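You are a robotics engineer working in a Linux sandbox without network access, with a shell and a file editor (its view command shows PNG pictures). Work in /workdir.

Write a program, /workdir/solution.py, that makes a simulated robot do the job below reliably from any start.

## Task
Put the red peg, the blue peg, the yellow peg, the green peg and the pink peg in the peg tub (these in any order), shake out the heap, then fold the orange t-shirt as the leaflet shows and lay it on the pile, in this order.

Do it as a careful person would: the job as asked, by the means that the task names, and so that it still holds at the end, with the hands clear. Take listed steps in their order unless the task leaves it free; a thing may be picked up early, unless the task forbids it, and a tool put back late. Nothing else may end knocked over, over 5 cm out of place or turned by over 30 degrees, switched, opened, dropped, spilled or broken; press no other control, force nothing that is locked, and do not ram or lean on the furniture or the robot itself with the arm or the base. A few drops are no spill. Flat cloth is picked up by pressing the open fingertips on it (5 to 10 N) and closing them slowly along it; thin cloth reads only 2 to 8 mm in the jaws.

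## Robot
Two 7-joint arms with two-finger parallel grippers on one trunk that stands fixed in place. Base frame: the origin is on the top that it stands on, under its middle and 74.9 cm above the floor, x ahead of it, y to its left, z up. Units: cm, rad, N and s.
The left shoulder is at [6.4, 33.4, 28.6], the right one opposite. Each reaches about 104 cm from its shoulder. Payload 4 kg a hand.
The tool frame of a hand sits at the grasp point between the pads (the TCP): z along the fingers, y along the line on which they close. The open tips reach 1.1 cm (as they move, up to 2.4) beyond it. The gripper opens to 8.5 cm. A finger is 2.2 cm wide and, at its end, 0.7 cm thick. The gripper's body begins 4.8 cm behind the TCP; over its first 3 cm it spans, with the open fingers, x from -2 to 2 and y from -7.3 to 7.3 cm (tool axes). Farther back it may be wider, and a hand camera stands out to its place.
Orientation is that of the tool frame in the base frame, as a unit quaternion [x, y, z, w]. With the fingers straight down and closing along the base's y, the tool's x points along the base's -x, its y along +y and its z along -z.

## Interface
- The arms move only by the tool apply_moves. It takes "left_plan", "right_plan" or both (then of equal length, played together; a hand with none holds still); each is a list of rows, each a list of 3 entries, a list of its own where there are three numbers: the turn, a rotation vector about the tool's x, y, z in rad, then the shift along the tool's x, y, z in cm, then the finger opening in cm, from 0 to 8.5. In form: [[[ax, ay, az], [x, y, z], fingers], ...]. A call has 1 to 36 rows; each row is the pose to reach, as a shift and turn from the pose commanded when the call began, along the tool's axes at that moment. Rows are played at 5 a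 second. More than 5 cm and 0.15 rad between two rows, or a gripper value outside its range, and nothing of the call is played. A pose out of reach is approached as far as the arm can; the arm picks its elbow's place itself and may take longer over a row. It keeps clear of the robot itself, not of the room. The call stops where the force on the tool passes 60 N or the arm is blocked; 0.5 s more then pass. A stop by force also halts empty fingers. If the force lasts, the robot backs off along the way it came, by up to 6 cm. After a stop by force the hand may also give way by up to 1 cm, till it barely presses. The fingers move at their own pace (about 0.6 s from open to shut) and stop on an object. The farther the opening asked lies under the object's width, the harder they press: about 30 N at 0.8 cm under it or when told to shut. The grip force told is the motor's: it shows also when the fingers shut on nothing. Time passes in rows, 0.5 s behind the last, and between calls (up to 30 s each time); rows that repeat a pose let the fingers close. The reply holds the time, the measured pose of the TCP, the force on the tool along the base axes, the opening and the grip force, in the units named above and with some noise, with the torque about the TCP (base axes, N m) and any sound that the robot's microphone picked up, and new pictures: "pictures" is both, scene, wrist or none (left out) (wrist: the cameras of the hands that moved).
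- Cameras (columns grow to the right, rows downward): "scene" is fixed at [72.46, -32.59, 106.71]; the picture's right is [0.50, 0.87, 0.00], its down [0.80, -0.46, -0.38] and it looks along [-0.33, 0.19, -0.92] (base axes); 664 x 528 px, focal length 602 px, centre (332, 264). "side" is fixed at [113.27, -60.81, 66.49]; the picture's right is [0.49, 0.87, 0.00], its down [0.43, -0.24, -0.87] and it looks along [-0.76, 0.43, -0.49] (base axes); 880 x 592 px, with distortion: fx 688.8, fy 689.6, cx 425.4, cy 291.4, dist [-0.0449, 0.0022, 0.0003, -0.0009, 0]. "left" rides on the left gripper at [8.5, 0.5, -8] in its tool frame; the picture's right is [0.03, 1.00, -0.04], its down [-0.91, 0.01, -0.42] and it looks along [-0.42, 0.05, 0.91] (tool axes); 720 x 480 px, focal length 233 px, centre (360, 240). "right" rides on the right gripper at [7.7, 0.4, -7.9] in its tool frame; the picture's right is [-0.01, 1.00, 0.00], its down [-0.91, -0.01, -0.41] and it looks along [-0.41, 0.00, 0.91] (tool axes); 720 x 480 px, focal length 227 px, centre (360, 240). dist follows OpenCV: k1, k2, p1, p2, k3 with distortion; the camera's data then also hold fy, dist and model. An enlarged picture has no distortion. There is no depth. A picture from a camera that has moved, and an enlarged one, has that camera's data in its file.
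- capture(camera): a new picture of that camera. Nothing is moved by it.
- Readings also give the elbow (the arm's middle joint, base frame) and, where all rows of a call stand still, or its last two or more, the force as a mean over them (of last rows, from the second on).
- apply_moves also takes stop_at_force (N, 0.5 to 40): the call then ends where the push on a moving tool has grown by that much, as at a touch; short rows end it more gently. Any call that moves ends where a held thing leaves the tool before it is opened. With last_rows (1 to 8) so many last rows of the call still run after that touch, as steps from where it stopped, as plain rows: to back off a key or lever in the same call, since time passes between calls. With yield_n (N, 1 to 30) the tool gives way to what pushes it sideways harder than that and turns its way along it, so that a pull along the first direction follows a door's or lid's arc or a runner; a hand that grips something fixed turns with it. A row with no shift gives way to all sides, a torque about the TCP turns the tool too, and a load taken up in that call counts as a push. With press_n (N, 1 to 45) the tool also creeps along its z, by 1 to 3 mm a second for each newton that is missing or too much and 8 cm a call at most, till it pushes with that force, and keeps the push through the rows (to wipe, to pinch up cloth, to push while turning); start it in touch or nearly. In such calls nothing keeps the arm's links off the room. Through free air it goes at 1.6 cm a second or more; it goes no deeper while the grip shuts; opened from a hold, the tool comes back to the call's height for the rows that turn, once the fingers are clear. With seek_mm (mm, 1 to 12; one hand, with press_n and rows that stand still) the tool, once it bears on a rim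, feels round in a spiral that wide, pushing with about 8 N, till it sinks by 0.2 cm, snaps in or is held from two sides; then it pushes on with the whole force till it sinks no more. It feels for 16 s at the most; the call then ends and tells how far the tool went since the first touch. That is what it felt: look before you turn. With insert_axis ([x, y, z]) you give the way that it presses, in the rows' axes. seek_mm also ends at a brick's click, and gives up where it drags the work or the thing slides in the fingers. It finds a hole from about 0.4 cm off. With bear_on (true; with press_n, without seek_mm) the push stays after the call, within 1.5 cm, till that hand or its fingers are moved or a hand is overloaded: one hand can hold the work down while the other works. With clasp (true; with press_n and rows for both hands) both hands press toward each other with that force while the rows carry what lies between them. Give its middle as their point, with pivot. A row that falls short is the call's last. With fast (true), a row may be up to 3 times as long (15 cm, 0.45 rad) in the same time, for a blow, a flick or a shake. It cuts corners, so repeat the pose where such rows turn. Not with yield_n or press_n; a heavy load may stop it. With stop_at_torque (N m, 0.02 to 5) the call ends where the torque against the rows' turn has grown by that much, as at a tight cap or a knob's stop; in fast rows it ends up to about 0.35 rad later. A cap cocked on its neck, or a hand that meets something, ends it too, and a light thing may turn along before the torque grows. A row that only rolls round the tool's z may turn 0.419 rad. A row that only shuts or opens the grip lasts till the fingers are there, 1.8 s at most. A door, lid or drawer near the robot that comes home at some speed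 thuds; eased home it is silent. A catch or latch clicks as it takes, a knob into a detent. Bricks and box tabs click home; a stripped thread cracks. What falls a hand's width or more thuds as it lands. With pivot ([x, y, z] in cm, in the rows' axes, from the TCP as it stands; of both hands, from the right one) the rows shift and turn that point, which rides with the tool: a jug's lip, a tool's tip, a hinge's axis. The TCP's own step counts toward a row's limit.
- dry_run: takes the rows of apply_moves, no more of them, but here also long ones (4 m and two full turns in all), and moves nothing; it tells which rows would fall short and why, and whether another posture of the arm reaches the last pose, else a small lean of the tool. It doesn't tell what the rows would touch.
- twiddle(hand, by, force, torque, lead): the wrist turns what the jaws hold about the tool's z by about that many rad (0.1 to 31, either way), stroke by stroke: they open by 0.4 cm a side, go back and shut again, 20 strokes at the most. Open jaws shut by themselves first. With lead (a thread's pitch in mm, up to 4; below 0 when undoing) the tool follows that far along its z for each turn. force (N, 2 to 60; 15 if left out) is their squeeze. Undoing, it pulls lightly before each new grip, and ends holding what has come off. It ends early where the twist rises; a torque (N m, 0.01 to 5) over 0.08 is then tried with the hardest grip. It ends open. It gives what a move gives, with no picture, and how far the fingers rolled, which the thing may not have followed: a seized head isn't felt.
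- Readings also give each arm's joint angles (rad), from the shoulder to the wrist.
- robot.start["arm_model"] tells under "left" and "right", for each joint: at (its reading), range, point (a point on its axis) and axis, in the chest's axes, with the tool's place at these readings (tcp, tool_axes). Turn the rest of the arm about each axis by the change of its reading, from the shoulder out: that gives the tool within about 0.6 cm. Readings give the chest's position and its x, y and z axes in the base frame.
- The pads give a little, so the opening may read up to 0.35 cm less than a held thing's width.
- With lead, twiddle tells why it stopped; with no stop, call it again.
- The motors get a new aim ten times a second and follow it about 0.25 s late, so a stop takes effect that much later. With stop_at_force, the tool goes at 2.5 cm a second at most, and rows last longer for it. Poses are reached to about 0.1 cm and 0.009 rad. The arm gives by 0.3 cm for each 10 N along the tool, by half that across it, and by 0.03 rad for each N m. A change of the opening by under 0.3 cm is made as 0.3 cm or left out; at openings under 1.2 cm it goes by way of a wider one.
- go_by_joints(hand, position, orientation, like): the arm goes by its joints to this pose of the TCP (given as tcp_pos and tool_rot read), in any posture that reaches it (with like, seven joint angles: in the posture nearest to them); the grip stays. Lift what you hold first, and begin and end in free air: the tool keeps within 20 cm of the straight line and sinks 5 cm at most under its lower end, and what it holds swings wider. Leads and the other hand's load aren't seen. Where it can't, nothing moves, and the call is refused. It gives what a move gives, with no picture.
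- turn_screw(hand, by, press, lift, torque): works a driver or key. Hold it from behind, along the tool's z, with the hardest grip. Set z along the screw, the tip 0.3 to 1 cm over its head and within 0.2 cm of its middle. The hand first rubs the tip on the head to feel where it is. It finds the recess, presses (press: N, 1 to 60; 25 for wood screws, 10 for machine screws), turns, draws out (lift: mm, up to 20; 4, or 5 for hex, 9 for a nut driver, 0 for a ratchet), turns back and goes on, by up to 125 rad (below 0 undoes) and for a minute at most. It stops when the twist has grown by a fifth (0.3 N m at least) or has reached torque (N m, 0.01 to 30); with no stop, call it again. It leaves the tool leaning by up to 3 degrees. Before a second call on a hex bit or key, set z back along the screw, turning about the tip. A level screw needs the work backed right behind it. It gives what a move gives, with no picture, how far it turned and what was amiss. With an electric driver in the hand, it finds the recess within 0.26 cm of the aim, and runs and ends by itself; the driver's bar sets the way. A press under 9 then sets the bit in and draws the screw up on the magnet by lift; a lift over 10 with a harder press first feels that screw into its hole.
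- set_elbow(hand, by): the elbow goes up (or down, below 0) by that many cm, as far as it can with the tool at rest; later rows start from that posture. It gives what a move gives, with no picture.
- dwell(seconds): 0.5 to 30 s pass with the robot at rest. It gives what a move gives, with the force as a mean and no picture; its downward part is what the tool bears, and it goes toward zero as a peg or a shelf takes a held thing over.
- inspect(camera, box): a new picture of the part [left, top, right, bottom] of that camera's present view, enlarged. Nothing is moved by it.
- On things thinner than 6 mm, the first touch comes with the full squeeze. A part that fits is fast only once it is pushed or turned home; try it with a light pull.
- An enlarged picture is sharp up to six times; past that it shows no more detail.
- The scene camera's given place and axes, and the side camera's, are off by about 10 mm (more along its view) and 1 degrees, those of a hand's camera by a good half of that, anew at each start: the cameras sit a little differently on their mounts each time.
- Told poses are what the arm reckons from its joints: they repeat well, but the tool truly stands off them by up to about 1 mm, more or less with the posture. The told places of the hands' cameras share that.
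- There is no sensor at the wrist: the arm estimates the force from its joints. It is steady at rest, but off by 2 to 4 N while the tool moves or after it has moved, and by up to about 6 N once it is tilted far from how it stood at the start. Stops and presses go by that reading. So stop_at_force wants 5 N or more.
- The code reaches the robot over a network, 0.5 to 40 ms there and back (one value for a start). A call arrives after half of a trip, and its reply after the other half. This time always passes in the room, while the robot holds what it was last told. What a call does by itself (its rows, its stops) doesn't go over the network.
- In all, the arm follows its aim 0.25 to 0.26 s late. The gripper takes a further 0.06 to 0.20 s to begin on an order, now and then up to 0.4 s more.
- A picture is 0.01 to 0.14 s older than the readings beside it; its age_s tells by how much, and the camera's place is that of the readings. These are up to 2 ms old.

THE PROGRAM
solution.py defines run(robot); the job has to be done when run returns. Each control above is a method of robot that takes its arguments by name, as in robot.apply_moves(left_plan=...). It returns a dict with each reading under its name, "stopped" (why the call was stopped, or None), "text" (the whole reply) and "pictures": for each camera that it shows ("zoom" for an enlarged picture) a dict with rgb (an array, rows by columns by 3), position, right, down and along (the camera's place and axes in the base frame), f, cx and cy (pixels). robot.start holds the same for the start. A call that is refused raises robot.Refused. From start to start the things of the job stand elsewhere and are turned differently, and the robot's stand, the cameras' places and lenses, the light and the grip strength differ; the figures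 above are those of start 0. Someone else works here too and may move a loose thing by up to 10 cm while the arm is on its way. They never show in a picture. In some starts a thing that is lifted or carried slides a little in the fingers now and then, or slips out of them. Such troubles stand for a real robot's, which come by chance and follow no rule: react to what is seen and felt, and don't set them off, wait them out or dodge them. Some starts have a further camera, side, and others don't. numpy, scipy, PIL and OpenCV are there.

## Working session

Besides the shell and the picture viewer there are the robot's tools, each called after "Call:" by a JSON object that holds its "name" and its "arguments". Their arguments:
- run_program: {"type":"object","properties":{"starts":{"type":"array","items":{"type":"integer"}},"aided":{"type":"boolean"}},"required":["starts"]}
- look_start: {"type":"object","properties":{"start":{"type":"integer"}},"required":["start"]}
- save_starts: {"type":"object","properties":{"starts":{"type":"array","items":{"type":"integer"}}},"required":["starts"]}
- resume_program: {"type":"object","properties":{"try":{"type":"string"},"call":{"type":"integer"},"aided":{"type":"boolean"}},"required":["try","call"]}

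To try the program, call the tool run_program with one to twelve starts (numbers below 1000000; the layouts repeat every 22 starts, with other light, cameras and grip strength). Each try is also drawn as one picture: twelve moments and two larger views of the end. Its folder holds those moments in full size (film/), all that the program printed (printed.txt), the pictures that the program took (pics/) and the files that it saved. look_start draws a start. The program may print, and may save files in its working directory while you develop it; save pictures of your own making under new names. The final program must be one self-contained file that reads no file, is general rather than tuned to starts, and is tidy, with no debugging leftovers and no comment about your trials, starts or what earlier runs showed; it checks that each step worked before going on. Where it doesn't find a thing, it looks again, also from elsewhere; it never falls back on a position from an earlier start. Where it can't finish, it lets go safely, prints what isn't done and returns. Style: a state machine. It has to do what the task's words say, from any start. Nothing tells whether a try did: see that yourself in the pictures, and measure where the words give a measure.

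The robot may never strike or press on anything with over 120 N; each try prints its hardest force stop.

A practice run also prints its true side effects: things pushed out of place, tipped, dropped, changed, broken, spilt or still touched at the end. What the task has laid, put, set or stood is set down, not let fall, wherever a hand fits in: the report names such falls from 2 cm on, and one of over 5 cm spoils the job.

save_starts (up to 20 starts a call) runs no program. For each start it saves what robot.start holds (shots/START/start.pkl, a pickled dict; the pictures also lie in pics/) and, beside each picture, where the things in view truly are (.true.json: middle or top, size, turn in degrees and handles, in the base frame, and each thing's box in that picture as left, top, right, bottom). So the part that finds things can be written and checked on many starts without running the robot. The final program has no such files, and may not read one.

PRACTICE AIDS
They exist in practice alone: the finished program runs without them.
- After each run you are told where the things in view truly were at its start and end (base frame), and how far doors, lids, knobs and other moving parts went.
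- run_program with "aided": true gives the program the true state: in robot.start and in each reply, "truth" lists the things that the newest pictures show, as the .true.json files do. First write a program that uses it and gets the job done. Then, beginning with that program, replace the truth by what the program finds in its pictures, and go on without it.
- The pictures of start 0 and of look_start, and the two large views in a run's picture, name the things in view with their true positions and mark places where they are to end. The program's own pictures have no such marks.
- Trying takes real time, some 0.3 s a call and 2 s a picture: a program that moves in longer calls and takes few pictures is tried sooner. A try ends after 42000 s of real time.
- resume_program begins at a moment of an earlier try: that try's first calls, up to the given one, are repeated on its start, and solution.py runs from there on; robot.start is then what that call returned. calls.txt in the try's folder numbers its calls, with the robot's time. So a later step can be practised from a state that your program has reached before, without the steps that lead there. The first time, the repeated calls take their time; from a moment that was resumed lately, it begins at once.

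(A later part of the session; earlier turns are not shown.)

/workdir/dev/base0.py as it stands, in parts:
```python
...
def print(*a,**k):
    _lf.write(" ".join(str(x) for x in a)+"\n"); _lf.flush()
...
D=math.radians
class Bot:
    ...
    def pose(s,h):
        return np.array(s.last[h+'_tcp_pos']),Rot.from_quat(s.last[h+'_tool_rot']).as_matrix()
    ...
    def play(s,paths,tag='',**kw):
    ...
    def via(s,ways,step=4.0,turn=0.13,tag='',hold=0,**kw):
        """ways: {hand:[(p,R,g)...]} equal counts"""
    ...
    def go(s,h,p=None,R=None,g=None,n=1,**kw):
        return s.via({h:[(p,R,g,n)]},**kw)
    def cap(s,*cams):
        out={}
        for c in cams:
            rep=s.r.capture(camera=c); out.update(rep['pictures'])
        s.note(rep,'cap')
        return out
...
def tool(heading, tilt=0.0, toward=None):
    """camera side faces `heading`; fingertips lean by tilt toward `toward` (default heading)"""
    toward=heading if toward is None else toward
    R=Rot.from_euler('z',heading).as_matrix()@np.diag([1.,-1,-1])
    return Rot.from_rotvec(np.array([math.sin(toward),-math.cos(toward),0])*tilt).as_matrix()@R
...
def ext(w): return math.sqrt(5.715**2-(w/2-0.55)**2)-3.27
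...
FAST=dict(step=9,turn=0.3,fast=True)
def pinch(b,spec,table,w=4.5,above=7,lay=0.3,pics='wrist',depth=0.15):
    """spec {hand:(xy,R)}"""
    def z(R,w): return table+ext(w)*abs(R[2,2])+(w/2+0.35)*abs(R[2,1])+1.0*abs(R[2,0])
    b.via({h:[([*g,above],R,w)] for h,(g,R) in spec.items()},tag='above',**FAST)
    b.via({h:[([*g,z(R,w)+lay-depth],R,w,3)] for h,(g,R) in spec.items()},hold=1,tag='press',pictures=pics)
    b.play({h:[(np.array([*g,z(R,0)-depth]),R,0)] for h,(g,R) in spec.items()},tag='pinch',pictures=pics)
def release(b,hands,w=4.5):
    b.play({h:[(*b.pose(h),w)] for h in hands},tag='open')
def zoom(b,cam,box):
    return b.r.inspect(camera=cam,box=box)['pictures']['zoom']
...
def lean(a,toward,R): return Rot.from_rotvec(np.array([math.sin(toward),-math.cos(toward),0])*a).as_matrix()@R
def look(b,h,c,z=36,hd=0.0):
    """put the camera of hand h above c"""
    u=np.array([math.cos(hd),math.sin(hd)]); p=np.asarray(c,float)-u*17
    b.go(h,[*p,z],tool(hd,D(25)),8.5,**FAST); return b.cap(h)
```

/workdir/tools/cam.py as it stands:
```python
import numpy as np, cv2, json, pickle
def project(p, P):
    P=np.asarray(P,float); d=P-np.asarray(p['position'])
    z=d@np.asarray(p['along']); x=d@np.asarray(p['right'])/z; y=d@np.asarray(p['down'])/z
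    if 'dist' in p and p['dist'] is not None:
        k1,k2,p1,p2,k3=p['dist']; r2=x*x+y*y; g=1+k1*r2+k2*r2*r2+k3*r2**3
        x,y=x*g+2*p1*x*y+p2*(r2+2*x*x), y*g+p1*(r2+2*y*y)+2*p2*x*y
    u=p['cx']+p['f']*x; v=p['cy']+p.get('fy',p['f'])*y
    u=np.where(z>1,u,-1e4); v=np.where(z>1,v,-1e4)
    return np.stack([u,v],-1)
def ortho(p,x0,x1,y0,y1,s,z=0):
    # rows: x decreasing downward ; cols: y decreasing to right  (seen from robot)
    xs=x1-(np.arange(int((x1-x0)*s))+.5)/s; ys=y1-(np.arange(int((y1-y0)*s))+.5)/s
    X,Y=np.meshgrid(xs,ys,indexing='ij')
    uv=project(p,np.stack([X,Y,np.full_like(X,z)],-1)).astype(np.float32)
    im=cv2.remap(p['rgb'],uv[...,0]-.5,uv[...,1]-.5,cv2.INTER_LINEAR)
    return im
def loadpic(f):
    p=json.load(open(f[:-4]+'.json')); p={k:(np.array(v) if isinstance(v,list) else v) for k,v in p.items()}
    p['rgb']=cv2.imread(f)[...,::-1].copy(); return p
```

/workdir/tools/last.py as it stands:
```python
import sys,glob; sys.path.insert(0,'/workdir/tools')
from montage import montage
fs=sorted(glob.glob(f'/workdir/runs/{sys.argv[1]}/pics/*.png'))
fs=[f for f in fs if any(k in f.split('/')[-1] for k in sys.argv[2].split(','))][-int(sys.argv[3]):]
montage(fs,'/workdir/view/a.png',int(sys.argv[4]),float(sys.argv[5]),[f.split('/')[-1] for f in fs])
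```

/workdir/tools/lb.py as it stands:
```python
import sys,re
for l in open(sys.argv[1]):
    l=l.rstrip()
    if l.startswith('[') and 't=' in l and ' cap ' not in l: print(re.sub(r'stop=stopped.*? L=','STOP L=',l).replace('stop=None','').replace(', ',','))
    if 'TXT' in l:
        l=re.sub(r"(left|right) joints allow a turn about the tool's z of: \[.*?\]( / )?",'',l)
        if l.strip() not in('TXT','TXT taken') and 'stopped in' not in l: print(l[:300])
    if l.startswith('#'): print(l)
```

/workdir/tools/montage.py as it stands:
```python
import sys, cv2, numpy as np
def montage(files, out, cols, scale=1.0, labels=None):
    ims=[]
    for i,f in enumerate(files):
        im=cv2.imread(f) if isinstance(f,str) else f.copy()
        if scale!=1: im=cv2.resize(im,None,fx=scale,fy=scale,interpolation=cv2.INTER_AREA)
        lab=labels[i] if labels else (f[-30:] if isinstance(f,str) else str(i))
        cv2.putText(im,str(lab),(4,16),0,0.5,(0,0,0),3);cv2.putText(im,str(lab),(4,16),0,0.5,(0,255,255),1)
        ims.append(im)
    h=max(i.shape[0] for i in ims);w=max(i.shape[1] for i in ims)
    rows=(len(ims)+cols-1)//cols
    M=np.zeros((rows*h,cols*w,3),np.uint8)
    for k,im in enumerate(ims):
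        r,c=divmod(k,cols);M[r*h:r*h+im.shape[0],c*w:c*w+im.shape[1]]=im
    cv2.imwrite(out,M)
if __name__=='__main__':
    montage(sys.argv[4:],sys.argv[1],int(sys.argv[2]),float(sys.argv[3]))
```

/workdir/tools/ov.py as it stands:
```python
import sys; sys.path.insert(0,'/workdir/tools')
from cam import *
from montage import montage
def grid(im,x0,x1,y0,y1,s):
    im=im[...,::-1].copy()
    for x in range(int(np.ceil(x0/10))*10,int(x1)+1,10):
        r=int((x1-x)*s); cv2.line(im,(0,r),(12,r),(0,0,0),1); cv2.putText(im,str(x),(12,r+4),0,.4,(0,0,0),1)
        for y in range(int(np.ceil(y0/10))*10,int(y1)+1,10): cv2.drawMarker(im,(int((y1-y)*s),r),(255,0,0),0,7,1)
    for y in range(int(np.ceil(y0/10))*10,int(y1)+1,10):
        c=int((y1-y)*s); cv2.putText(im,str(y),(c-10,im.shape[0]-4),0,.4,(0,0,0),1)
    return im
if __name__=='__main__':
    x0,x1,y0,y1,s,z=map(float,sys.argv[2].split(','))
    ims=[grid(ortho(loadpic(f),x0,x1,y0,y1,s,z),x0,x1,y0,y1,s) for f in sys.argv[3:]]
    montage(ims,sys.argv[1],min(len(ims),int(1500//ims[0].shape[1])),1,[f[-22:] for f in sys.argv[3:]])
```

View /workdir/view/a.png

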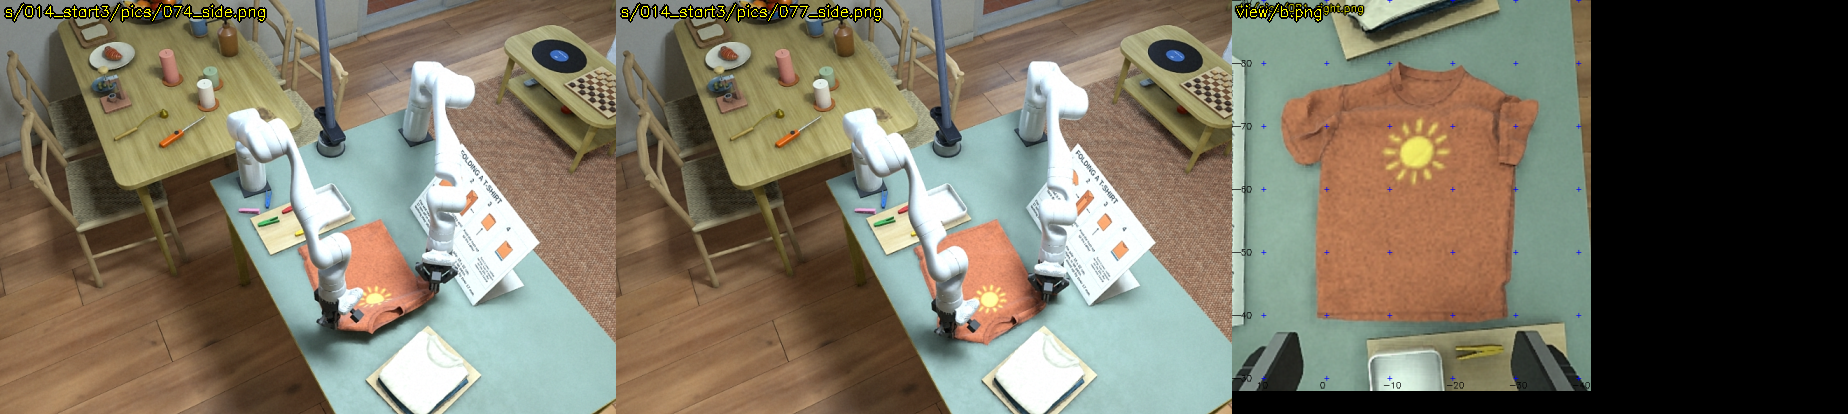

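```bash
cd /workdir; cat >> dev/base0.py <<'E'
def arcs(b,spec,table,n=6,top=0.75,end=0.9):
    """spec {hand:(xy_target,R_target)}"""
    paths={}
    for h,(g,R1) in spec.items():
        p0,R0=b.pose(h); d=np.array(g)-p0[:2]; L=np.linalg.norm(d); rv=Rot.from_matrix(R0.T@R1).as_rotvec()
        paths[h]=[]
        for k in range(1,n+1):
            a=math.pi*k/n; f=(1-math.cos(a))/2*0.6+0.4*k/n
            paths[h].append((np.array([*(p0[:2]+d*f),p0[2]*(1-f)+f*(table+2.4+end)+top*L/2*math.sin(a)]),R0@Rot.from_rotvec(rv*f).as_matrix(),0))
    b.play(paths,tag='arc')
def up(b,hands,dz=9,w=3.5):
    release(b,hands,w); b.via({h:[(b.pose(h)[0]+[0,0,dz],None,None)] for h in hands})
E
cat > dev/e10.py <<'E'
def run(robot):
    b=Bot(robot); table=-0.6
    R=tool(0)
    b.via({'left':[([66,6,22],tool(0,D(5)),4)],'right':[([41,-1,15],R,4)]},**FAST)
    pinch(b,{'left':([72.3,5.5],tool(0,D(5))),'right':([41.0,0.5],R)},table,w=4,pics='none')
    arcs(b,{'left':([72.3,-15.1],tool(0,D(22),D(-30))),'right':([41,-10.1],R)},table,n=8)
    b.cap('side')
    up(b,('left','right'))
    b.via({'left':[([55,0,30],None,None),([35,20,45],tool(0),None)],'right':[([42,-13,30],None,None),([42,-13,36],tool(0,D(25)),8.5)]},**FAST)
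    b.cap('right')
    h='right'
    b.go(h,[70,-31,15],R,4,**FAST)
    pinch(b,{h:([72.3,-32.3],R)},table,w=4,pics='none')
    arcs(b,{h:([72.3,-14.9],R)},table,n=7,end=1.6)
    up(b,[h]); b.go(h,[45,-28,12],**FAST); b.cap('side')
    pinch(b,{h:([41.0,-27.6],R)},table,w=4,pics='none')
    arcs(b,{h:([41,-18.6],R)},table,n=5)
    up(b,[h]); look(b,h,[59,-14]); b.cap('side')
E
cat dev/base0.py dev/e10.py > solution.py
```

```text
(no output)
```

Call:
{"name": "resume_program", "arguments": {"try": "014_start3", "call": 60, "aided": true}}

```text
start 3: the program ran to its end; ended at 156 s after 28 calls; force stops 0; side effects: none; picture: runs/015_start3/film.png
truly, at the start (base frame, cm): red peg middle [23.1, -24.8, 0.9], turned 99.0 degrees; peg tub inside top [27.5, -12.9, 0.7], turned 5.0 degrees; blue peg middle [15.6, -30.9, 0.0], turned 156.0 degrees; yellow peg middle [33.9, -24.1, 0.9], turned 96.0 degrees; green peg middle [25.8, -34.3, 0.9], turned 89.0 degrees; pink peg middle [18.1, -38.7, 0.2], turned 62.0 degrees; orange t-shirt middle [59.0, -1.0, 2.6], its own corners (two of the hem, then the upper outer ends) [[59.5, -8.9, -0.4], [58.6, -1.7, -0.4], [68.8, 4.0, -0.5], [51.3, -6.5, -0.5]], the middle of its top edge [61.2, 7.4, -0.1], 21% lying open; folding leaflet middle [59.0, 23.3, 12.7], turned 0.0 degrees; peg tub middle [27.5, -12.9, 2.1], turned 5.0 degrees
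truly, at the end (base frame, cm): red peg middle [23.1, -24.8, 0.9], turned 99.0 degrees; peg tub inside top [27.5, -12.9, 0.7], turned 5.0 degrees; blue peg middle [15.6, -30.9, 0.0], turned 156.0 degrees; yellow peg middle [33.9, -24.1, 0.9], turned 96.0 degrees; green peg middle [25.8, -34.3, 0.9], turned 89.0 degrees; pink peg middle [18.1, -38.7, 0.2], turned 62.0 degrees; orange t-shirt middle [61.0, -14.2, 0.2], its own corners (two of the hem, then the upper outer ends) [[39.8, -10.9, 1.0], [41.0, -26.8, -0.1], [73.8, -15.1, 1.5], [71.8, -13.8, 1.1]], the middle of its top edge [80.4, -14.7, -0.4], 54% lying open; peg tub middle [27.5, -12.9, 2.1], turned 5.0 degrees; peg board middle [28.4, -22.8, -0.1], turned 5.0 degrees; folding leaflet middle [59.0, 23.3, 12.7], turned 0.0 degrees
```

```bash
cd /workdir; R=015_start3; python tools/lb.py runs/$R/log.txt | cut -c1-200 | grep -v "above\|open"; python tools/ov.py view/b.png 32,86,-38,10,11,0 $(ls runs/$R/pics/*right.png | tail -2);  python tools/last.py $R side 3 3 0.6; tail -1 runs/$R/calls.txt
```

```text
[   2.1] t=116.6   L=[65.85,6.0,22.17] o=4.16 F=[0.5,-1.0,0.5] R=[40.99,-1.01,15.19] o=4.03 F=[-0.9,-0.1,-0.9]
[  19.8] t=120.1 press  L=[72.32,5.52,1.96] o=3.93 F=[-0.7,0.2,5.9] R=[40.98,0.48,1.87] o=4.03 F=[-0.8,0.2,3.8]
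[  33.5] t=121.3 pinch  L=[72.42,5.23,2.12] o=0.39 F=[1.5,-1.1,11.0] R=[41.15,0.49,2.02] o=0.31 F=[-1.5,-2.2,10.4]
[  67.6] t=123.7 arc  L=[72.19,-14.95,2.48] o=0.39 F=[-0.6,2.9,10.0] R=[40.95,-10.06,2.33] o=0.31 F=[0.3,1.9,4.3]
[ 126.3] t=127.7   L=[72.03,-14.9,10.63] o=3.48 F=[0.1,1.8,2.4] R=[40.9,-10.08,11.2] o=3.51 F=[-0.1,0.1,-0.1]
[ 128.5] t=130.3   L=[35.03,20.03,45.06] o=3.48 F=[0.8,0.4,2.4] R=[41.89,-12.95,36.02] o=8.53 F=[0.5,0.2,-0.8]
[ 131.6] t=132.9   L=[35.03,20.03,45.06] o=3.48 F=[0.7,1.1,2.4] R=[70.11,-30.75,15.03] o=4.03 F=[-0.2,-0.6,0.5]
[ 141.9] t=135.1 press  L=[35.03,20.03,45.07] o=3.48 F=[0.8,1.4,2.6] R=[72.27,-32.3,1.96] o=4.08 F=[1.3,0.3,8.4]
[ 157.8] t=136.3 pinch  L=[35.02,20.02,45.07] o=3.48 F=[0.8,1.4,2.5] R=[72.46,-32.0,2.14] o=0.44 F=[-0.7,3.0,13.9]
[ 183.2] t=138.2 arc  L=[35.02,20.03,45.07] o=3.48 F=[1.0,1.2,2.6] R=[72.33,-15.28,2.87] o=0.39 F=[-0.8,-2.1,7.8]
[ 225.4] t=142.4   L=[35.04,20.02,45.05] o=3.48 F=[1.1,1.2,2.6] R=[72.01,-15.25,11.03] o=3.51 F=[0.8,-0.1,-0.6]
[ 227.6] t=145.1   L=[35.04,20.02,45.06] o=3.48 F=[1.2,1.3,2.6] R=[45.04,-27.9,11.86] o=3.51 F=[-0.1,0.5,0.8]
[ 236.1] t=147.7 press  L=[35.03,20.03,45.06] o=3.48 F=[1.2,1.3,2.6] R=[41.02,-27.64,1.86] o=4.03 F=[-0.5,0.9,4.7]
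[ 247.2] t=148.9 pinch  L=[35.03,20.02,45.06] o=3.48 F=[1.2,1.3,2.7] R=[41.16,-27.44,1.97] o=0.0 F=[1.1,2.1,11.5]
[ 265.8] t=151.2 arc  L=[35.03,20.02,45.06] o=3.48 F=[1.2,1.2,2.7] R=[40.78,-18.81,2.34] o=0.0 F=[0.3,0.3,0.5]
[ 277.3] t=153.6   L=[35.04,20.01,45.05] o=3.48 F=[1.3,1.2,2.7] R=[40.76,-18.87,11.32] o=3.48 F=[-0.1,0.1,0.0]
[ 278.7] t=155.5   L=[35.04,20.02,45.06] o=3.48 F=[1.2,1.2,2.8] R=[42.01,-14.0,35.92] o=8.53 F=[0.6,0.0,0.6]
88 155.6 s capture
```

View /workdir/view/b.png

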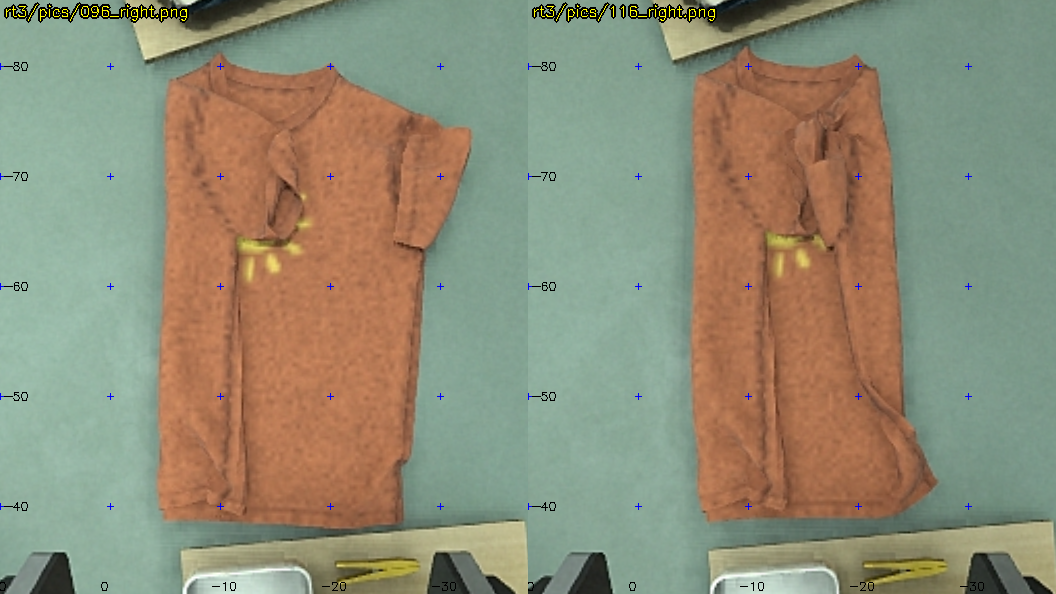

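```bash
cd /workdir; cat >> dev/base0.py <<'E'
def epinch(b,spec,table,w=3.6,above=6,depth=0.15):
    """spec {hand:(xy,R,inward)}: inner finger stays"""
    def z(R,w): return table+ext(w)*abs(R[2,2])+(w/2+0.35)*abs(R[2,1])+1.0*abs(R[2,0])
    b.via({h:[([*g,table+above+2],R,w)] for h,(g,R,n) in spec.items()},tag='above',**FAST)
    b.via({h:[([*g,z(R,w)+0.3-depth],R,w,3)] for h,(g,R,n) in spec.items()},hold=1,tag='press')
    b.play({h:[(np.array([*(np.array(g)+np.array(n)*w*0.3),z(R,0)-depth]),R,0)] for h,(g,R,n) in spec.items()},tag='pinch')
E
cat > dev/e11.py <<'E'
def run(robot):
    b=Bot(robot); table=-0.6
    R=tool(0); h='right'
    b.go(h,[42,-26,12],R,3.6,**FAST)
    epinch(b,{h:([42.0,-26.0],R,[0,1])},table)
    arcs(b,{h:([41,-20.0],R)},table,n=4,top=.9)
    up(b,[h]); look(b,h,[59,-14])
    RL=tool(D(90)); RR=tool(D(-90))
    b.via({'left':[([40,-5,18],RL,3.6)],'right':[([40,-23,18],RR,3.6)]},**FAST)
    epinch(b,{'left':([39.9,-8.0],RL,[1,0]),'right':([39.9,-20.5],RR,[1,0])},table+0.1)
    arcs(b,{'left':([77,-8.0],lean(D(22),D(-10),RL)),'right':([77,-20.5],lean(D(18),D(-5),RR))},table,n=13,top=.8,end=1.6)
    b.cap('side')
    up(b,('left','right'))
    b.via({'left':[([55,5,30],None,None),([35,20,45],tool(0),None)],'right':[([60,-23,30],None,None),([52,-13,36],tool(0,D(25)),8.5)]},**FAST)
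    b.cap('right'); zoom(b,'side',[380,300,620,480])
E
cat dev/base0.py dev/e11.py > solution.py
```

```text
(no output)
```

Call:
{"name": "resume_program", "arguments": {"try": "015_start3", "call": 88, "aided": true}}

```text
start 3: the program ran to its end; ended at 184 s after 20 calls; force stops 0; side effects: none; picture: runs/016_start3/film.png
truly, at the start (base frame, cm): red peg middle [23.1, -24.8, 0.9], turned 99.0 degrees; peg tub inside top [27.5, -12.9, 0.7], turned 5.0 degrees; blue peg middle [15.6, -30.9, 0.0], turned 156.0 degrees; yellow peg middle [33.9, -24.1, 0.9], turned 96.0 degrees; green peg middle [25.8, -34.3, 0.9], turned 89.0 degrees; pink peg middle [18.1, -38.7, 0.2], turned 62.0 degrees; orange t-shirt middle [59.0, -1.0, 2.6], its own corners (two of the hem, then the upper outer ends) [[59.5, -8.9, -0.4], [58.6, -1.7, -0.4], [68.8, 4.0, -0.5], [51.3, -6.5, -0.5]], the middle of its top edge [61.2, 7.4, -0.1], 21% lying open; folding leaflet middle [59.0, 23.3, 12.7], turned 0.0 degrees; peg tub middle [27.5, -12.9, 2.1], turned 5.0 degrees
truly, at the end (base frame, cm): red peg middle [23.1, -24.8, 0.9], turned 99.0 degrees; peg tub inside top [27.5, -12.9, 0.7], turned 5.0 degrees; blue peg middle [15.6, -30.9, 0.0], turned 156.0 degrees; yellow peg middle [33.9, -24.1, 0.9], turned 96.0 degrees; green peg middle [25.8, -34.3, 0.9], turned 89.0 degrees; pink peg middle [18.1, -38.7, 0.2], turned 62.0 degrees; orange t-shirt middle [69.6, -14.1, 0.7], its own corners (two of the hem, then the upper outer ends) [[81.1, -10.8, -0.3], [80.3, -21.5, 1.7], [73.4, -15.3, 1.3], [71.4, -14.0, 1.1]], the middle of its top edge [79.6, -14.7, -0.4], 26% lying open; peg tub middle [27.5, -12.9, 2.1], turned 5.0 degrees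; peg board middle [28.4, -22.8, -0.1], turned 5.0 degrees; folding leaflet middle [59.0, 23.3, 12.7], turned 0.0 degrees
```

```bash
cd /workdir; R=016_start3; python tools/lb.py runs/$R/log.txt | cut -c1-200 | grep  "pinch\|arc\|TXT"; python tools/ov.py view/b.png 32,86,-34,6,9,0 $(ls runs/$R/pics/*right.png | tail -2); python tools/montage.py view/a.png 2 0.9 view/b.png $(ls runs/$R/pics/*.png | tail -1) ; tail -1 runs/$R/calls.txt
```

```text
[  26.8] t=161.2 pinch  L=[35.01,20.01,45.05] o=3.48 F=[1.2,1.1,3.0] R=[42.13,-24.77,2.04] o=0.44 F=[-1.1,1.0,14.8]
[  49.3] t=162.5 arc  L=[35.02,20.0,45.04] o=3.48 F=[1.3,1.0,3.0] R=[40.91,-20.12,2.29] o=0.36 F=[0.8,-2.0,3.8]
[ 131.5] t=173.9 pinch  L=[41.19,-8.08,2.23] o=0.81 F=[0.8,0.0,12.0] R=[41.08,-20.4,2.17] o=0.44 F=[-1.4,-2.2,11.2]
[ 171.6] t=177.1 arc  L=[76.87,-8.23,2.94] o=0.73 F=[-1.6,-0.2,6.7] R=[77.03,-20.68,2.93] o=0.39 F=[-1.5,0.7,4.2]
108 184.1 s inspect
```

View /workdir/view/a.png

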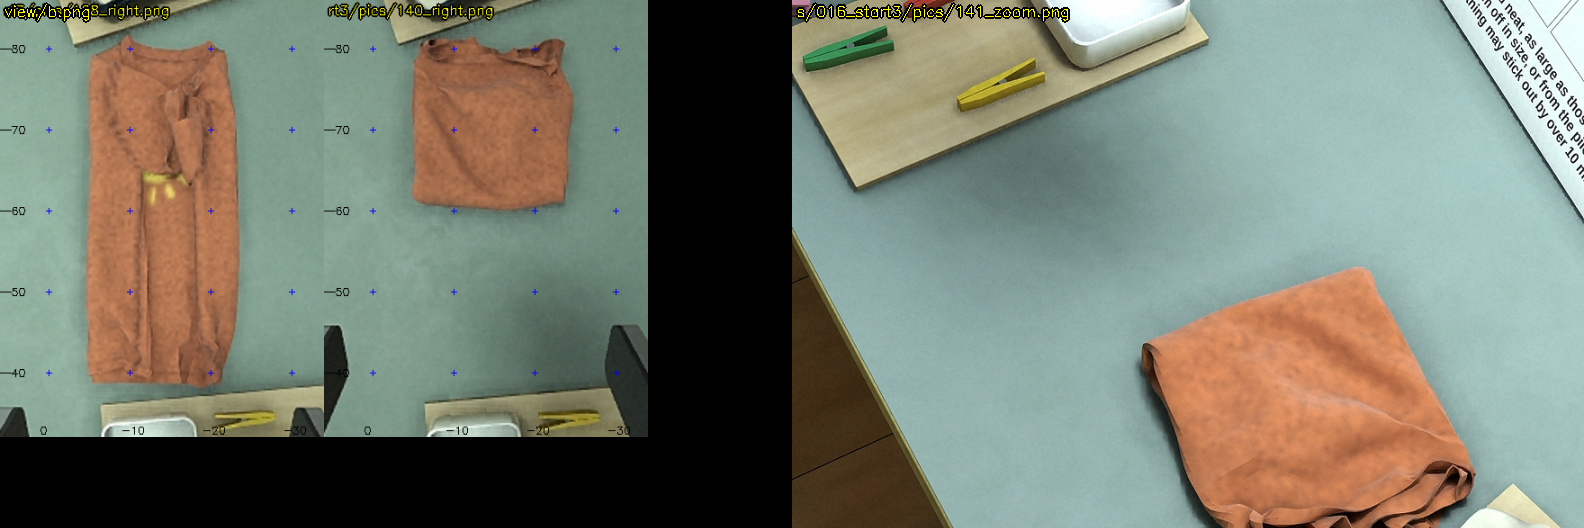

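```bash
cd /workdir; cat > dev/e12.py <<'E'
def run(robot):
    b=Bot(robot); table=-0.6
    h='right'; R=tool(D(-90))
    b.go(h,[58,-14.3,14],R,6,**FAST)
    epinch(b,{h:([60.8,-14.3],R,[0.5,0])},table+0.3,w=6)
    b.via({h:[([66,-14.3,10],R,0),([72,-14.3,20],R,0),([72,-14.3,30],R,0),([48,-14.3,30],R,0)]},hold=2)
    zoom(b,'side',[330,150,600,400]); zoom(b,'scene',[200,200,450,420])
    b.via({h:[([46,-14.3,21],R,0),([49,-14.3,16],R,0),([62,-14.3,5],R,0),([65,-14.3,3],R,0)]},step=3)
    up(b,[h],w=4.5)
    look(b,h,[55,-14],z=30); zoom(b,'side',[330,200,600,400])
E
cat dev/base0.py dev/e12.py > solution.py
```

```text
(no output)
```

Call:
{"name": "resume_program", "arguments": {"try": "016_start3", "call": 108, "aided": true}}

```text
start 3: the program ran to its end; ended at 205 s after 13 calls; force stops 0; side effects: none; picture: runs/017_start3/film.png
truly, at the start (base frame, cm): red peg middle [23.1, -24.8, 0.9], turned 99.0 degrees; peg tub inside top [27.5, -12.9, 0.7], turned 5.0 degrees; blue peg middle [15.6, -30.9, 0.0], turned 156.0 degrees; yellow peg middle [33.9, -24.1, 0.9], turned 96.0 degrees; green peg middle [25.8, -34.3, 0.9], turned 89.0 degrees; pink peg middle [18.1, -38.7, 0.2], turned 62.0 degrees; orange t-shirt middle [59.0, -1.0, 2.6], its own corners (two of the hem, then the upper outer ends) [[59.5, -8.9, -0.4], [58.6, -1.7, -0.4], [68.8, 4.0, -0.5], [51.3, -6.5, -0.5]], the middle of its top edge [61.2, 7.4, -0.1], 21% lying open; folding leaflet middle [59.0, 23.3, 12.7], turned 0.0 degrees; peg tub middle [27.5, -12.9, 2.1], turned 5.0 degrees
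truly, at the end (base frame, cm): red peg middle [23.1, -24.8, 0.9], turned 99.0 degrees; peg tub inside top [27.5, -12.9, 0.7], turned 5.0 degrees; blue peg middle [15.6, -30.9, 0.0], turned 156.0 degrees; yellow peg middle [33.9, -24.1, 0.9], turned 96.0 degrees; green peg middle [25.8, -34.3, 0.9], turned 89.0 degrees; pink peg middle [18.1, -38.7, 0.2], turned 62.0 degrees; orange t-shirt middle [58.3, -14.2, 1.2], its own corners (two of the hem, then the upper outer ends) [[49.5, -8.2, 0.3], [52.1, -21.4, -0.5], [53.0, -15.0, 1.3], [54.7, -13.8, 1.3]], the middle of its top edge [49.3, -15.8, -0.4], 26% lying open; peg tub middle [27.5, -12.9, 2.1], turned 5.0 degrees; peg board middle [28.4, -22.8, -0.1], turned 5.0 degrees; folding leaflet middle [59.0, 23.3, 12.7], turned 0.0 degrees
```

```bash
cd /workdir; R=017_start3; python tools/lb.py runs/$R/log.txt | cut -c1-200 | grep  "press\|pinch\|arc\|TXT"; python tools/ov.py view/b.png 35,80,-34,6,11,0 $(ls runs/$R/pics/*right.png | tail -1); python tools/montage.py view/a.png 4 0.6 $(ls runs/$R/pics/*zoom.png | tail -3) view/b.png  ; tail -1 runs/$R/calls.txt
```

```text
[  10.3] t=188.9 press  L=[34.99,19.87,45.11] o=3.51 F=[0.8,0.3,1.8] R=[60.92,-14.29,1.89] o=6.01 F=[-0.7,-0.2,4.9]
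[  24.7] t=190.3 pinch  L=[34.99,19.87,45.1] o=3.51 F=[0.8,0.2,1.7] R=[61.8,-14.26,2.22] o=0.52 F=[2.0,0.9,6.3]
      TXT right hand out of reach, approached as far as the arm can: row 8 (row 8: joint 4 at its end (1 is at the shoulder); short by 2.3 cm and 0.0 rad) / 
121 204.5 s inspect
```

View /workdir/view/a.png

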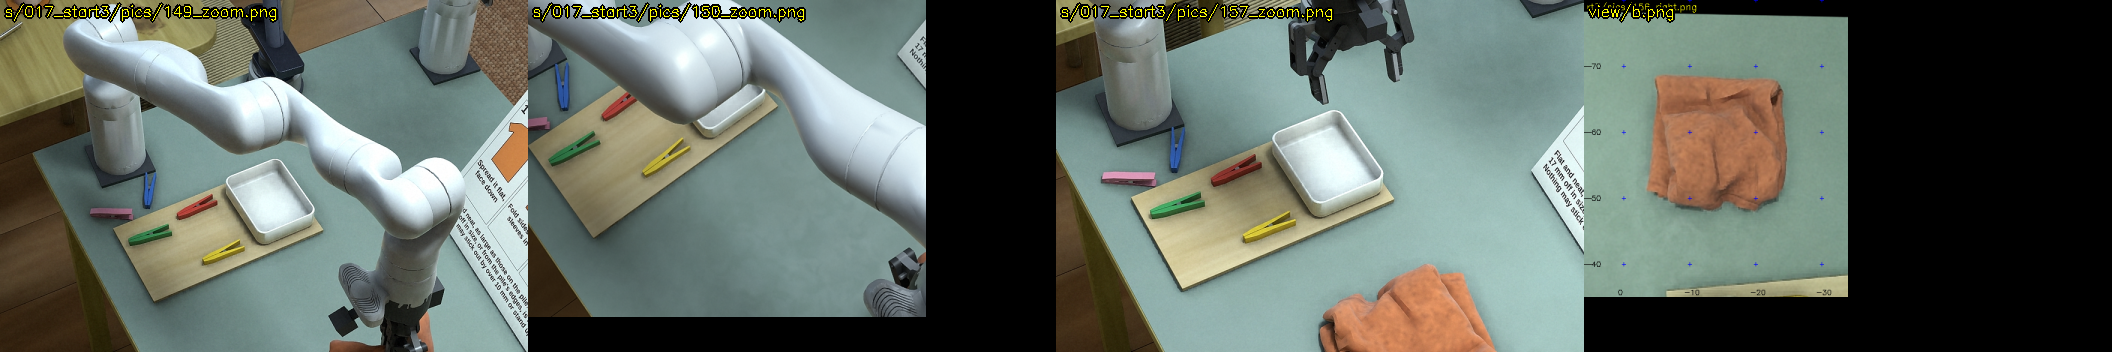

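```bash
cd /workdir; R=017_start3; python tools/ov.py view/b.png 44,73,-28,0,18,1 $(ls runs/$R/pics/*right.png | tail -1); ls runs/$R/film; python - <<'E'
import cv2,glob,sys
sys.path.insert(0,'tools'); from montage import montage
fs=sorted(glob.glob('runs/017_start3/film/*.png')); print(cv2.imread(fs[0]).shape)
montage([cv2.imread(f) for f in fs[3:9]]+['view/b.png'],'view/a.png',4,0.6,[f[-10:] for f in fs[3:9]]+['end'])
E
python tools/lb.py runs/$R/log.txt | cut -c1-200 | sed 's/L=.*R=/R=/'
```

```text
00_156s.png
01_156s.png
02_165s.png
03_165s.png
04_177s.png
05_177s.png
06_187s.png
07_187s.png
08_199s.png
09_199s.png
10_205s.png
11_205s.png
(400, 640, 3)
[   2.1] t=186.7   R=[57.96,-14.28,14.01] o=6.01 F=[0.9,0.3,-0.2]
[   3.0] t=187.6 above  R=[60.76,-14.33,7.71] o=6.01 F=[0.0,-0.1,-0.1]
[  10.3] t=188.9 press  R=[60.92,-14.29,1.89] o=6.01 F=[-0.7,-0.2,4.9]
[  24.7] t=190.3 pinch  R=[61.8,-14.26,2.22] o=0.52 F=[2.0,0.9,6.3]
[  58.8] t=193.8   R=[71.99,-14.4,23.83] o=0.47 F=[1.0,0.2,0.0]
      TXT right hand out of reach, approached as far as the arm can: row 8 (row 8: joint 4 at its end (1 is at the shoulder); short by 2.3 cm and 0.0 rad) / 
[ 108.2] t=198.9   R=[65.01,-14.3,3.04] o=0.47 F=[-0.7,-0.3,1.4]
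[ 119.5] t=200.1 open  R=[65.01,-14.3,3.05] o=4.47 F=[-0.5,-0.1,0.5]
[ 132.0] t=201.9   R=[64.96,-14.27,11.95] o=4.47 F=[0.4,1.4,0.8]
[ 134.2] t=204.4   R=[37.97,-13.97,29.97] o=8.53 F=[0.0,0.5,0.6]
```

View /workdir/view/b.png

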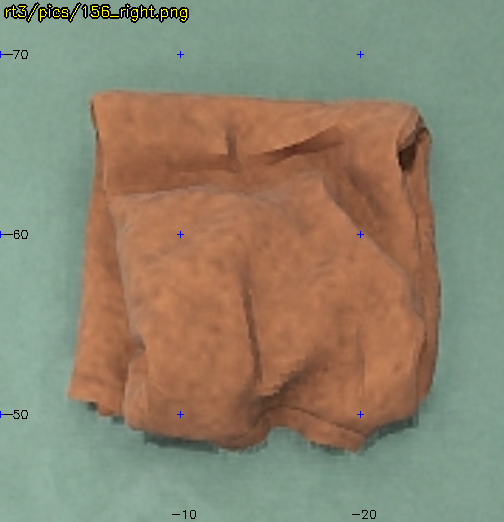

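View /workdir/view/a.png

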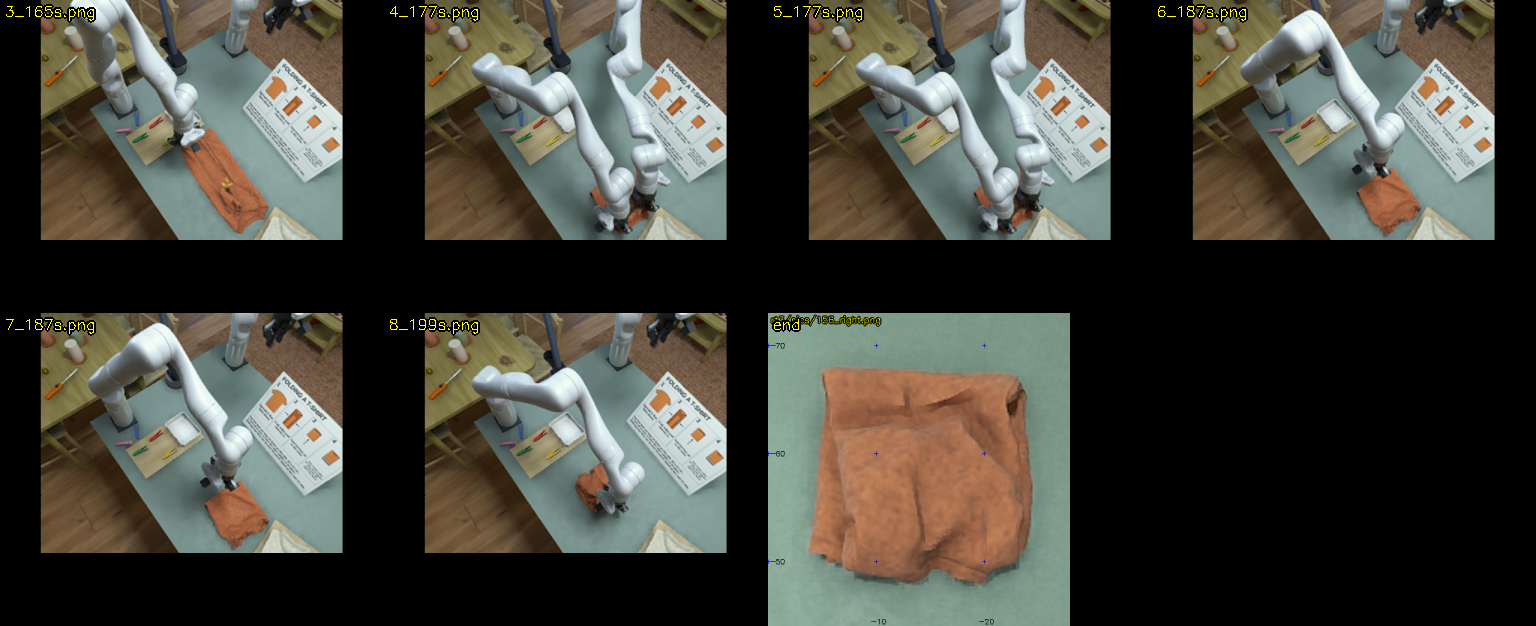

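```bash
cd /workdir; cat > dev/e13.py <<'E'
def run(robot):
    b=Bot(robot); table=-0.6
    h='right'; R=lean(D(9),D(14),tool(D(-90)))
    b.go(h,[76,-14.6,14],R,5,**FAST)
    epinch(b,{h:([79.3,-14.6],R,[-0.5,0])},table-0.2,w=5)
    R=tool(D(-90))
    b.via({h:[([74,-14.6,10],None,0),([66,-14.6,22],R,0),([66,-14.6,29],R,0),([69,-14.6,29],lean(D(10),0,R),0)]},hold=2)
    zoom(b,'side',[380,230,620,450]); b.cap('left')
    b.via({h:[([69,-14.6,21.5],lean(D(10),0,R),0),([64,-14.6,19],R,0),([48,-14.6,5.5],R,0),([45,-14.6,3.2],R,0)]},step=3)
    up(b,[h],w=4.5)
    look(b,h,[55,-14],z=30); zoom(b,'side',[400,280,600,430])
E
cat dev/base0.py dev/e13.py > solution.py
```

```text
(no output)
```

Call:
{"name": "resume_program", "arguments": {"try": "016_start3", "call": 108, "aided": true}}

```text
start 3: the program ran to its end; ended at 202 s after 13 calls; force stops 0; side effects: none; picture: runs/018_start3/film.png
truly, at the start (base frame, cm): red peg middle [23.1, -24.8, 0.9], turned 99.0 degrees; peg tub inside top [27.5, -12.9, 0.7], turned 5.0 degrees; blue peg middle [15.6, -30.9, 0.0], turned 156.0 degrees; yellow peg middle [33.9, -24.1, 0.9], turned 96.0 degrees; green peg middle [25.8, -34.3, 0.9], turned 89.0 degrees; pink peg middle [18.1, -38.7, 0.2], turned 62.0 degrees; orange t-shirt middle [59.0, -1.0, 2.6], its own corners (two of the hem, then the upper outer ends) [[59.5, -8.9, -0.4], [58.6, -1.7, -0.4], [68.8, 4.0, -0.5], [51.3, -6.5, -0.5]], the middle of its top edge [61.2, 7.4, -0.1], 21% lying open; folding leaflet middle [59.0, 23.3, 12.7], turned 0.0 degrees; peg tub middle [27.5, -12.9, 2.1], turned 5.0 degrees
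truly, at the end (base frame, cm): red peg middle [23.1, -24.8, 0.9], turned 99.0 degrees; peg tub inside top [27.5, -12.9, 0.7], turned 5.0 degrees; blue peg middle [15.6, -30.9, 0.0], turned 156.0 degrees; yellow peg middle [33.9, -24.1, 0.9], turned 96.0 degrees; green peg middle [25.8, -34.3, 0.9], turned 89.0 degrees; pink peg middle [18.1, -38.7, 0.2], turned 62.0 degrees; orange t-shirt middle [63.7, -14.3, 0.5], its own corners (two of the hem, then the upper outer ends) [[56.6, -17.8, 2.4], [50.6, -13.4, 0.4], [74.6, -15.3, 1.5], [72.4, -13.9, 1.2]], the middle of its top edge [80.5, -14.6, -0.4], 41% lying open; peg tub middle [27.5, -12.9, 2.1], turned 5.0 degrees; peg board middle [28.4, -22.8, -0.1], turned 5.0 degrees; folding leaflet middle [59.0, 23.3, 12.7], turned 0.0 degrees
```

```bash
cd /workdir; R=018_start3; python tools/lb.py runs/$R/log.txt | cut -c1-200 | grep  "press\|pinch\|arc\|TXT"; python tools/ov.py view/b.png 38,73,-30,2,16,1 $(ls runs/$R/pics/*right.png | tail -1); python tools/montage.py view/a.png 3 0.6 $(ls runs/$R/pics/*zoom.png | tail -2) view/b.png  ; tail -1 runs/$R/calls.txt
```

```text
[  16.1] t=189.6 press  L=[34.99,19.87,45.1] o=3.51 F=[0.9,0.3,1.8] R=[79.53,-14.67,2.5] o=5.04 F=[-0.5,-0.2,0.8]
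[  28.7] t=190.8 pinch  L=[34.98,19.87,45.1] o=3.51 F=[0.9,0.3,1.8] R=[78.77,-14.49,2.16] o=0.23 F=[-1.3,0.4,8.1]
121 201.6 s inspect
```

View /workdir/view/a.png

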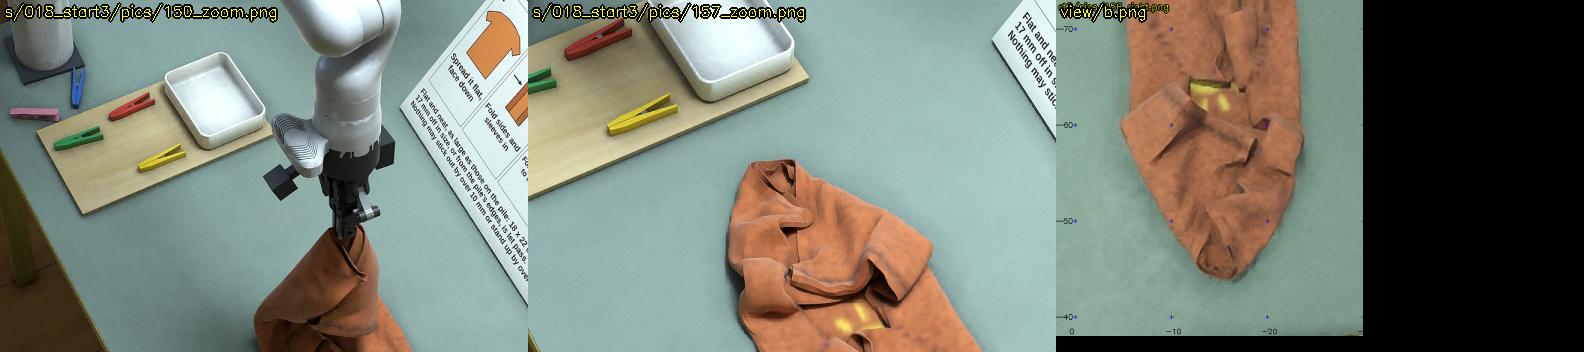

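```bash
cd /workdir; python - <<'E'
import json,glob
for f in glob.glob('shots/3/pics/000_side.true.json'):
    t=json.load(open(f)); t=t['things'] if isinstance(t,dict) else t
    for x in t:
        if 'pile' in x['name'] or 'folded' in x['name']: print(x)
E
python tools/ov.py view/b.png 74,112,-32,8,14,4.6 runs/016_start3/pics/140_right.png  runs/010_start3/pics/079_right.png runs/010_start3/pics/078_side.png
```

```text
(no output)
```

View /workdir/view/b.png

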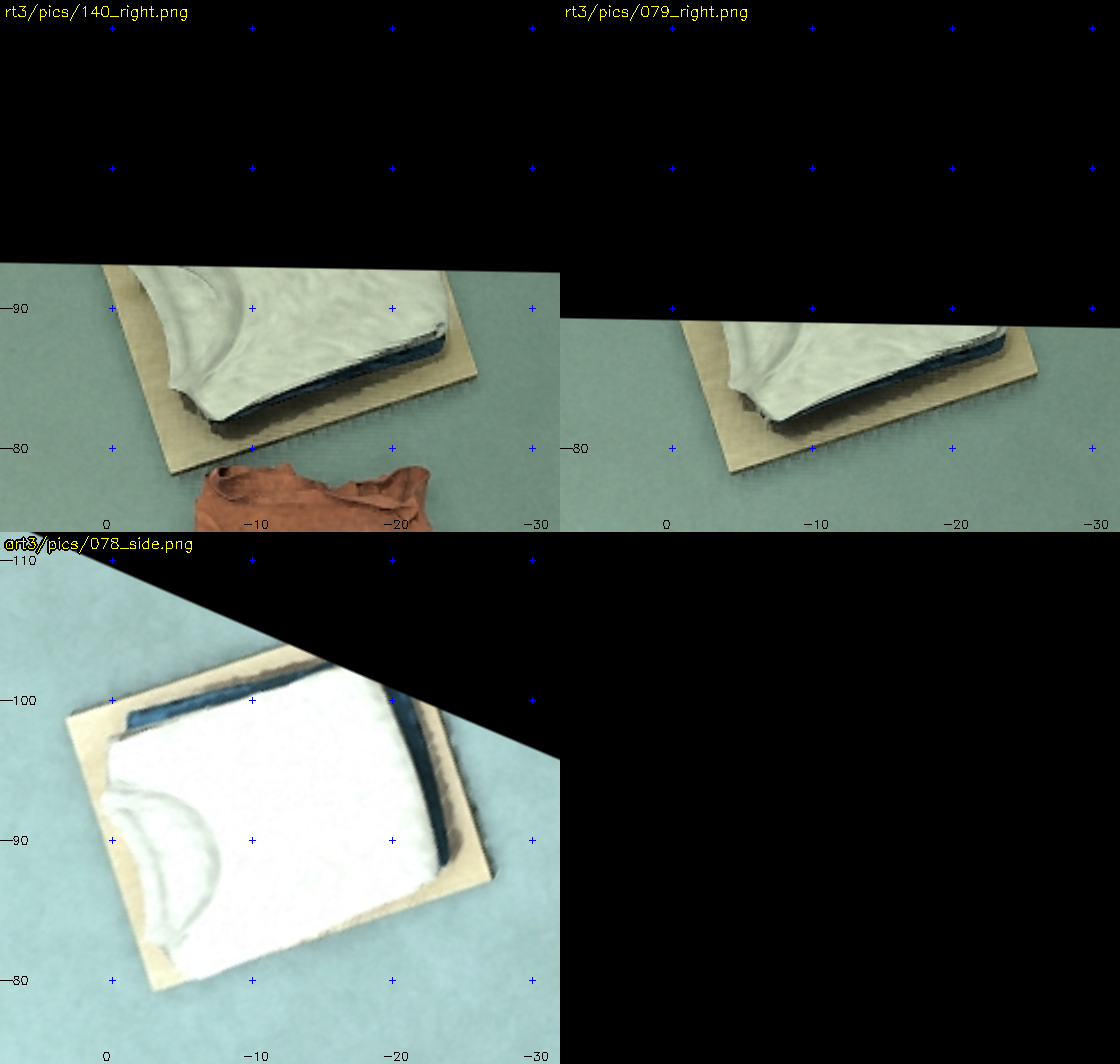

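```bash
cd /workdir; cat > dev/e14.py <<'E'
def run(robot):
    b=Bot(robot); table=-0.6
    h='right'; R=tool(D(90),D(50))
    b.go(h,[60,-17,16],R,6,**FAST)
    epinch(b,{h:([60.8,-13.8],R,[0.5,0])},table+0.2,w=6)
    zoom(b,'side',[400,280,620,450])
    R2=tool(D(22),D(52)); c=np.array([math.cos(D(112)),math.sin(D(112)),0]); P=np.array([93.5,-12.3,4.6]); Z=np.array([0,0,1.])
    b.via({h:[([65,-13.8,10],R,0),([74,-13.8,22],R,0),([75,-13.8,32],tool(D(80),D(52)),0),(P+c*14+Z*28,R2,0)]},hold=2)
    zoom(b,'side',[480,250,800,580]); zoom(b,'scene',[300,300,660,528])
    b.via({h:[(P+c*14+Z*23,R2,0),(P+c*9+Z*19.5,R2,0),(P-c*6+Z*6,R2,0),(P-c*9+Z*3.0,R2,0)]},step=2.5)
    up(b,[h],w=4.5)
    b.go(h,[80,-13,36],tool(D(15),D(35)),8.5); b.cap('right'); zoom(b,'side',[480,420,740,592])
E
cat dev/base0.py dev/e14.py > solution.py
```

```text
(no output)
```

Call:
{"name": "resume_program", "arguments": {"try": "016_start3", "call": 108, "aided": true}}

```text
start 3: the program ran to its end; ended at 204 s after 14 calls; force stops 0; side effects: none; picture: runs/019_start3/film.png
truly, at the start (base frame, cm): red peg middle [23.1, -24.8, 0.9], turned 99.0 degrees; peg tub inside top [27.5, -12.9, 0.7], turned 5.0 degrees; blue peg middle [15.6, -30.9, 0.0], turned 156.0 degrees; yellow peg middle [33.9, -24.1, 0.9], turned 96.0 degrees; green peg middle [25.8, -34.3, 0.9], turned 89.0 degrees; pink peg middle [18.1, -38.7, 0.2], turned 62.0 degrees; orange t-shirt middle [59.0, -1.0, 2.6], its own corners (two of the hem, then the upper outer ends) [[59.5, -8.9, -0.4], [58.6, -1.7, -0.4], [68.8, 4.0, -0.5], [51.3, -6.5, -0.5]], the middle of its top edge [61.2, 7.4, -0.1], 21% lying open; folding leaflet middle [59.0, 23.3, 12.7], turned 0.0 degrees; peg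 tub middle [27.5, -12.9, 2.1], turned 5.0 degrees
truly, at the end (base frame, cm): red peg middle [23.1, -24.8, 0.9], turned 99.0 degrees; peg tub inside top [27.5, -12.9, 0.7], turned 5.0 degrees; blue peg middle [15.6, -30.9, 0.0], turned 156.0 degrees; yellow peg middle [33.9, -24.1, 0.9], turned 96.0 degrees; green peg middle [25.8, -34.3, 0.9], turned 89.0 degrees; pink peg middle [18.1, -38.7, 0.2], turned 62.0 degrees; orange t-shirt middle [94.5, -11.6, 6.2], its own corners (two of the hem, then the upper outer ends) [[96.4, -4.3, 6.2], [88.1, -7.4, 4.6], [81.3, -3.3, 3.7], [90.3, -11.6, 5.1]], the middle of its top edge [93.1, -0.7, 4.6], 27% lying open; folded cream t-shirt middle [93.9, -11.9, 3.4], turned 20.0 degrees; folded blue t-shirt middle [94.1, -11.7, 1.3], turned 17.0 degrees; pile board middle [94.4, -11.9, -0.1], turned 18.0 degrees; folding leaflet middle [59.0, 23.3, 12.7], turned 0.0 degrees
```

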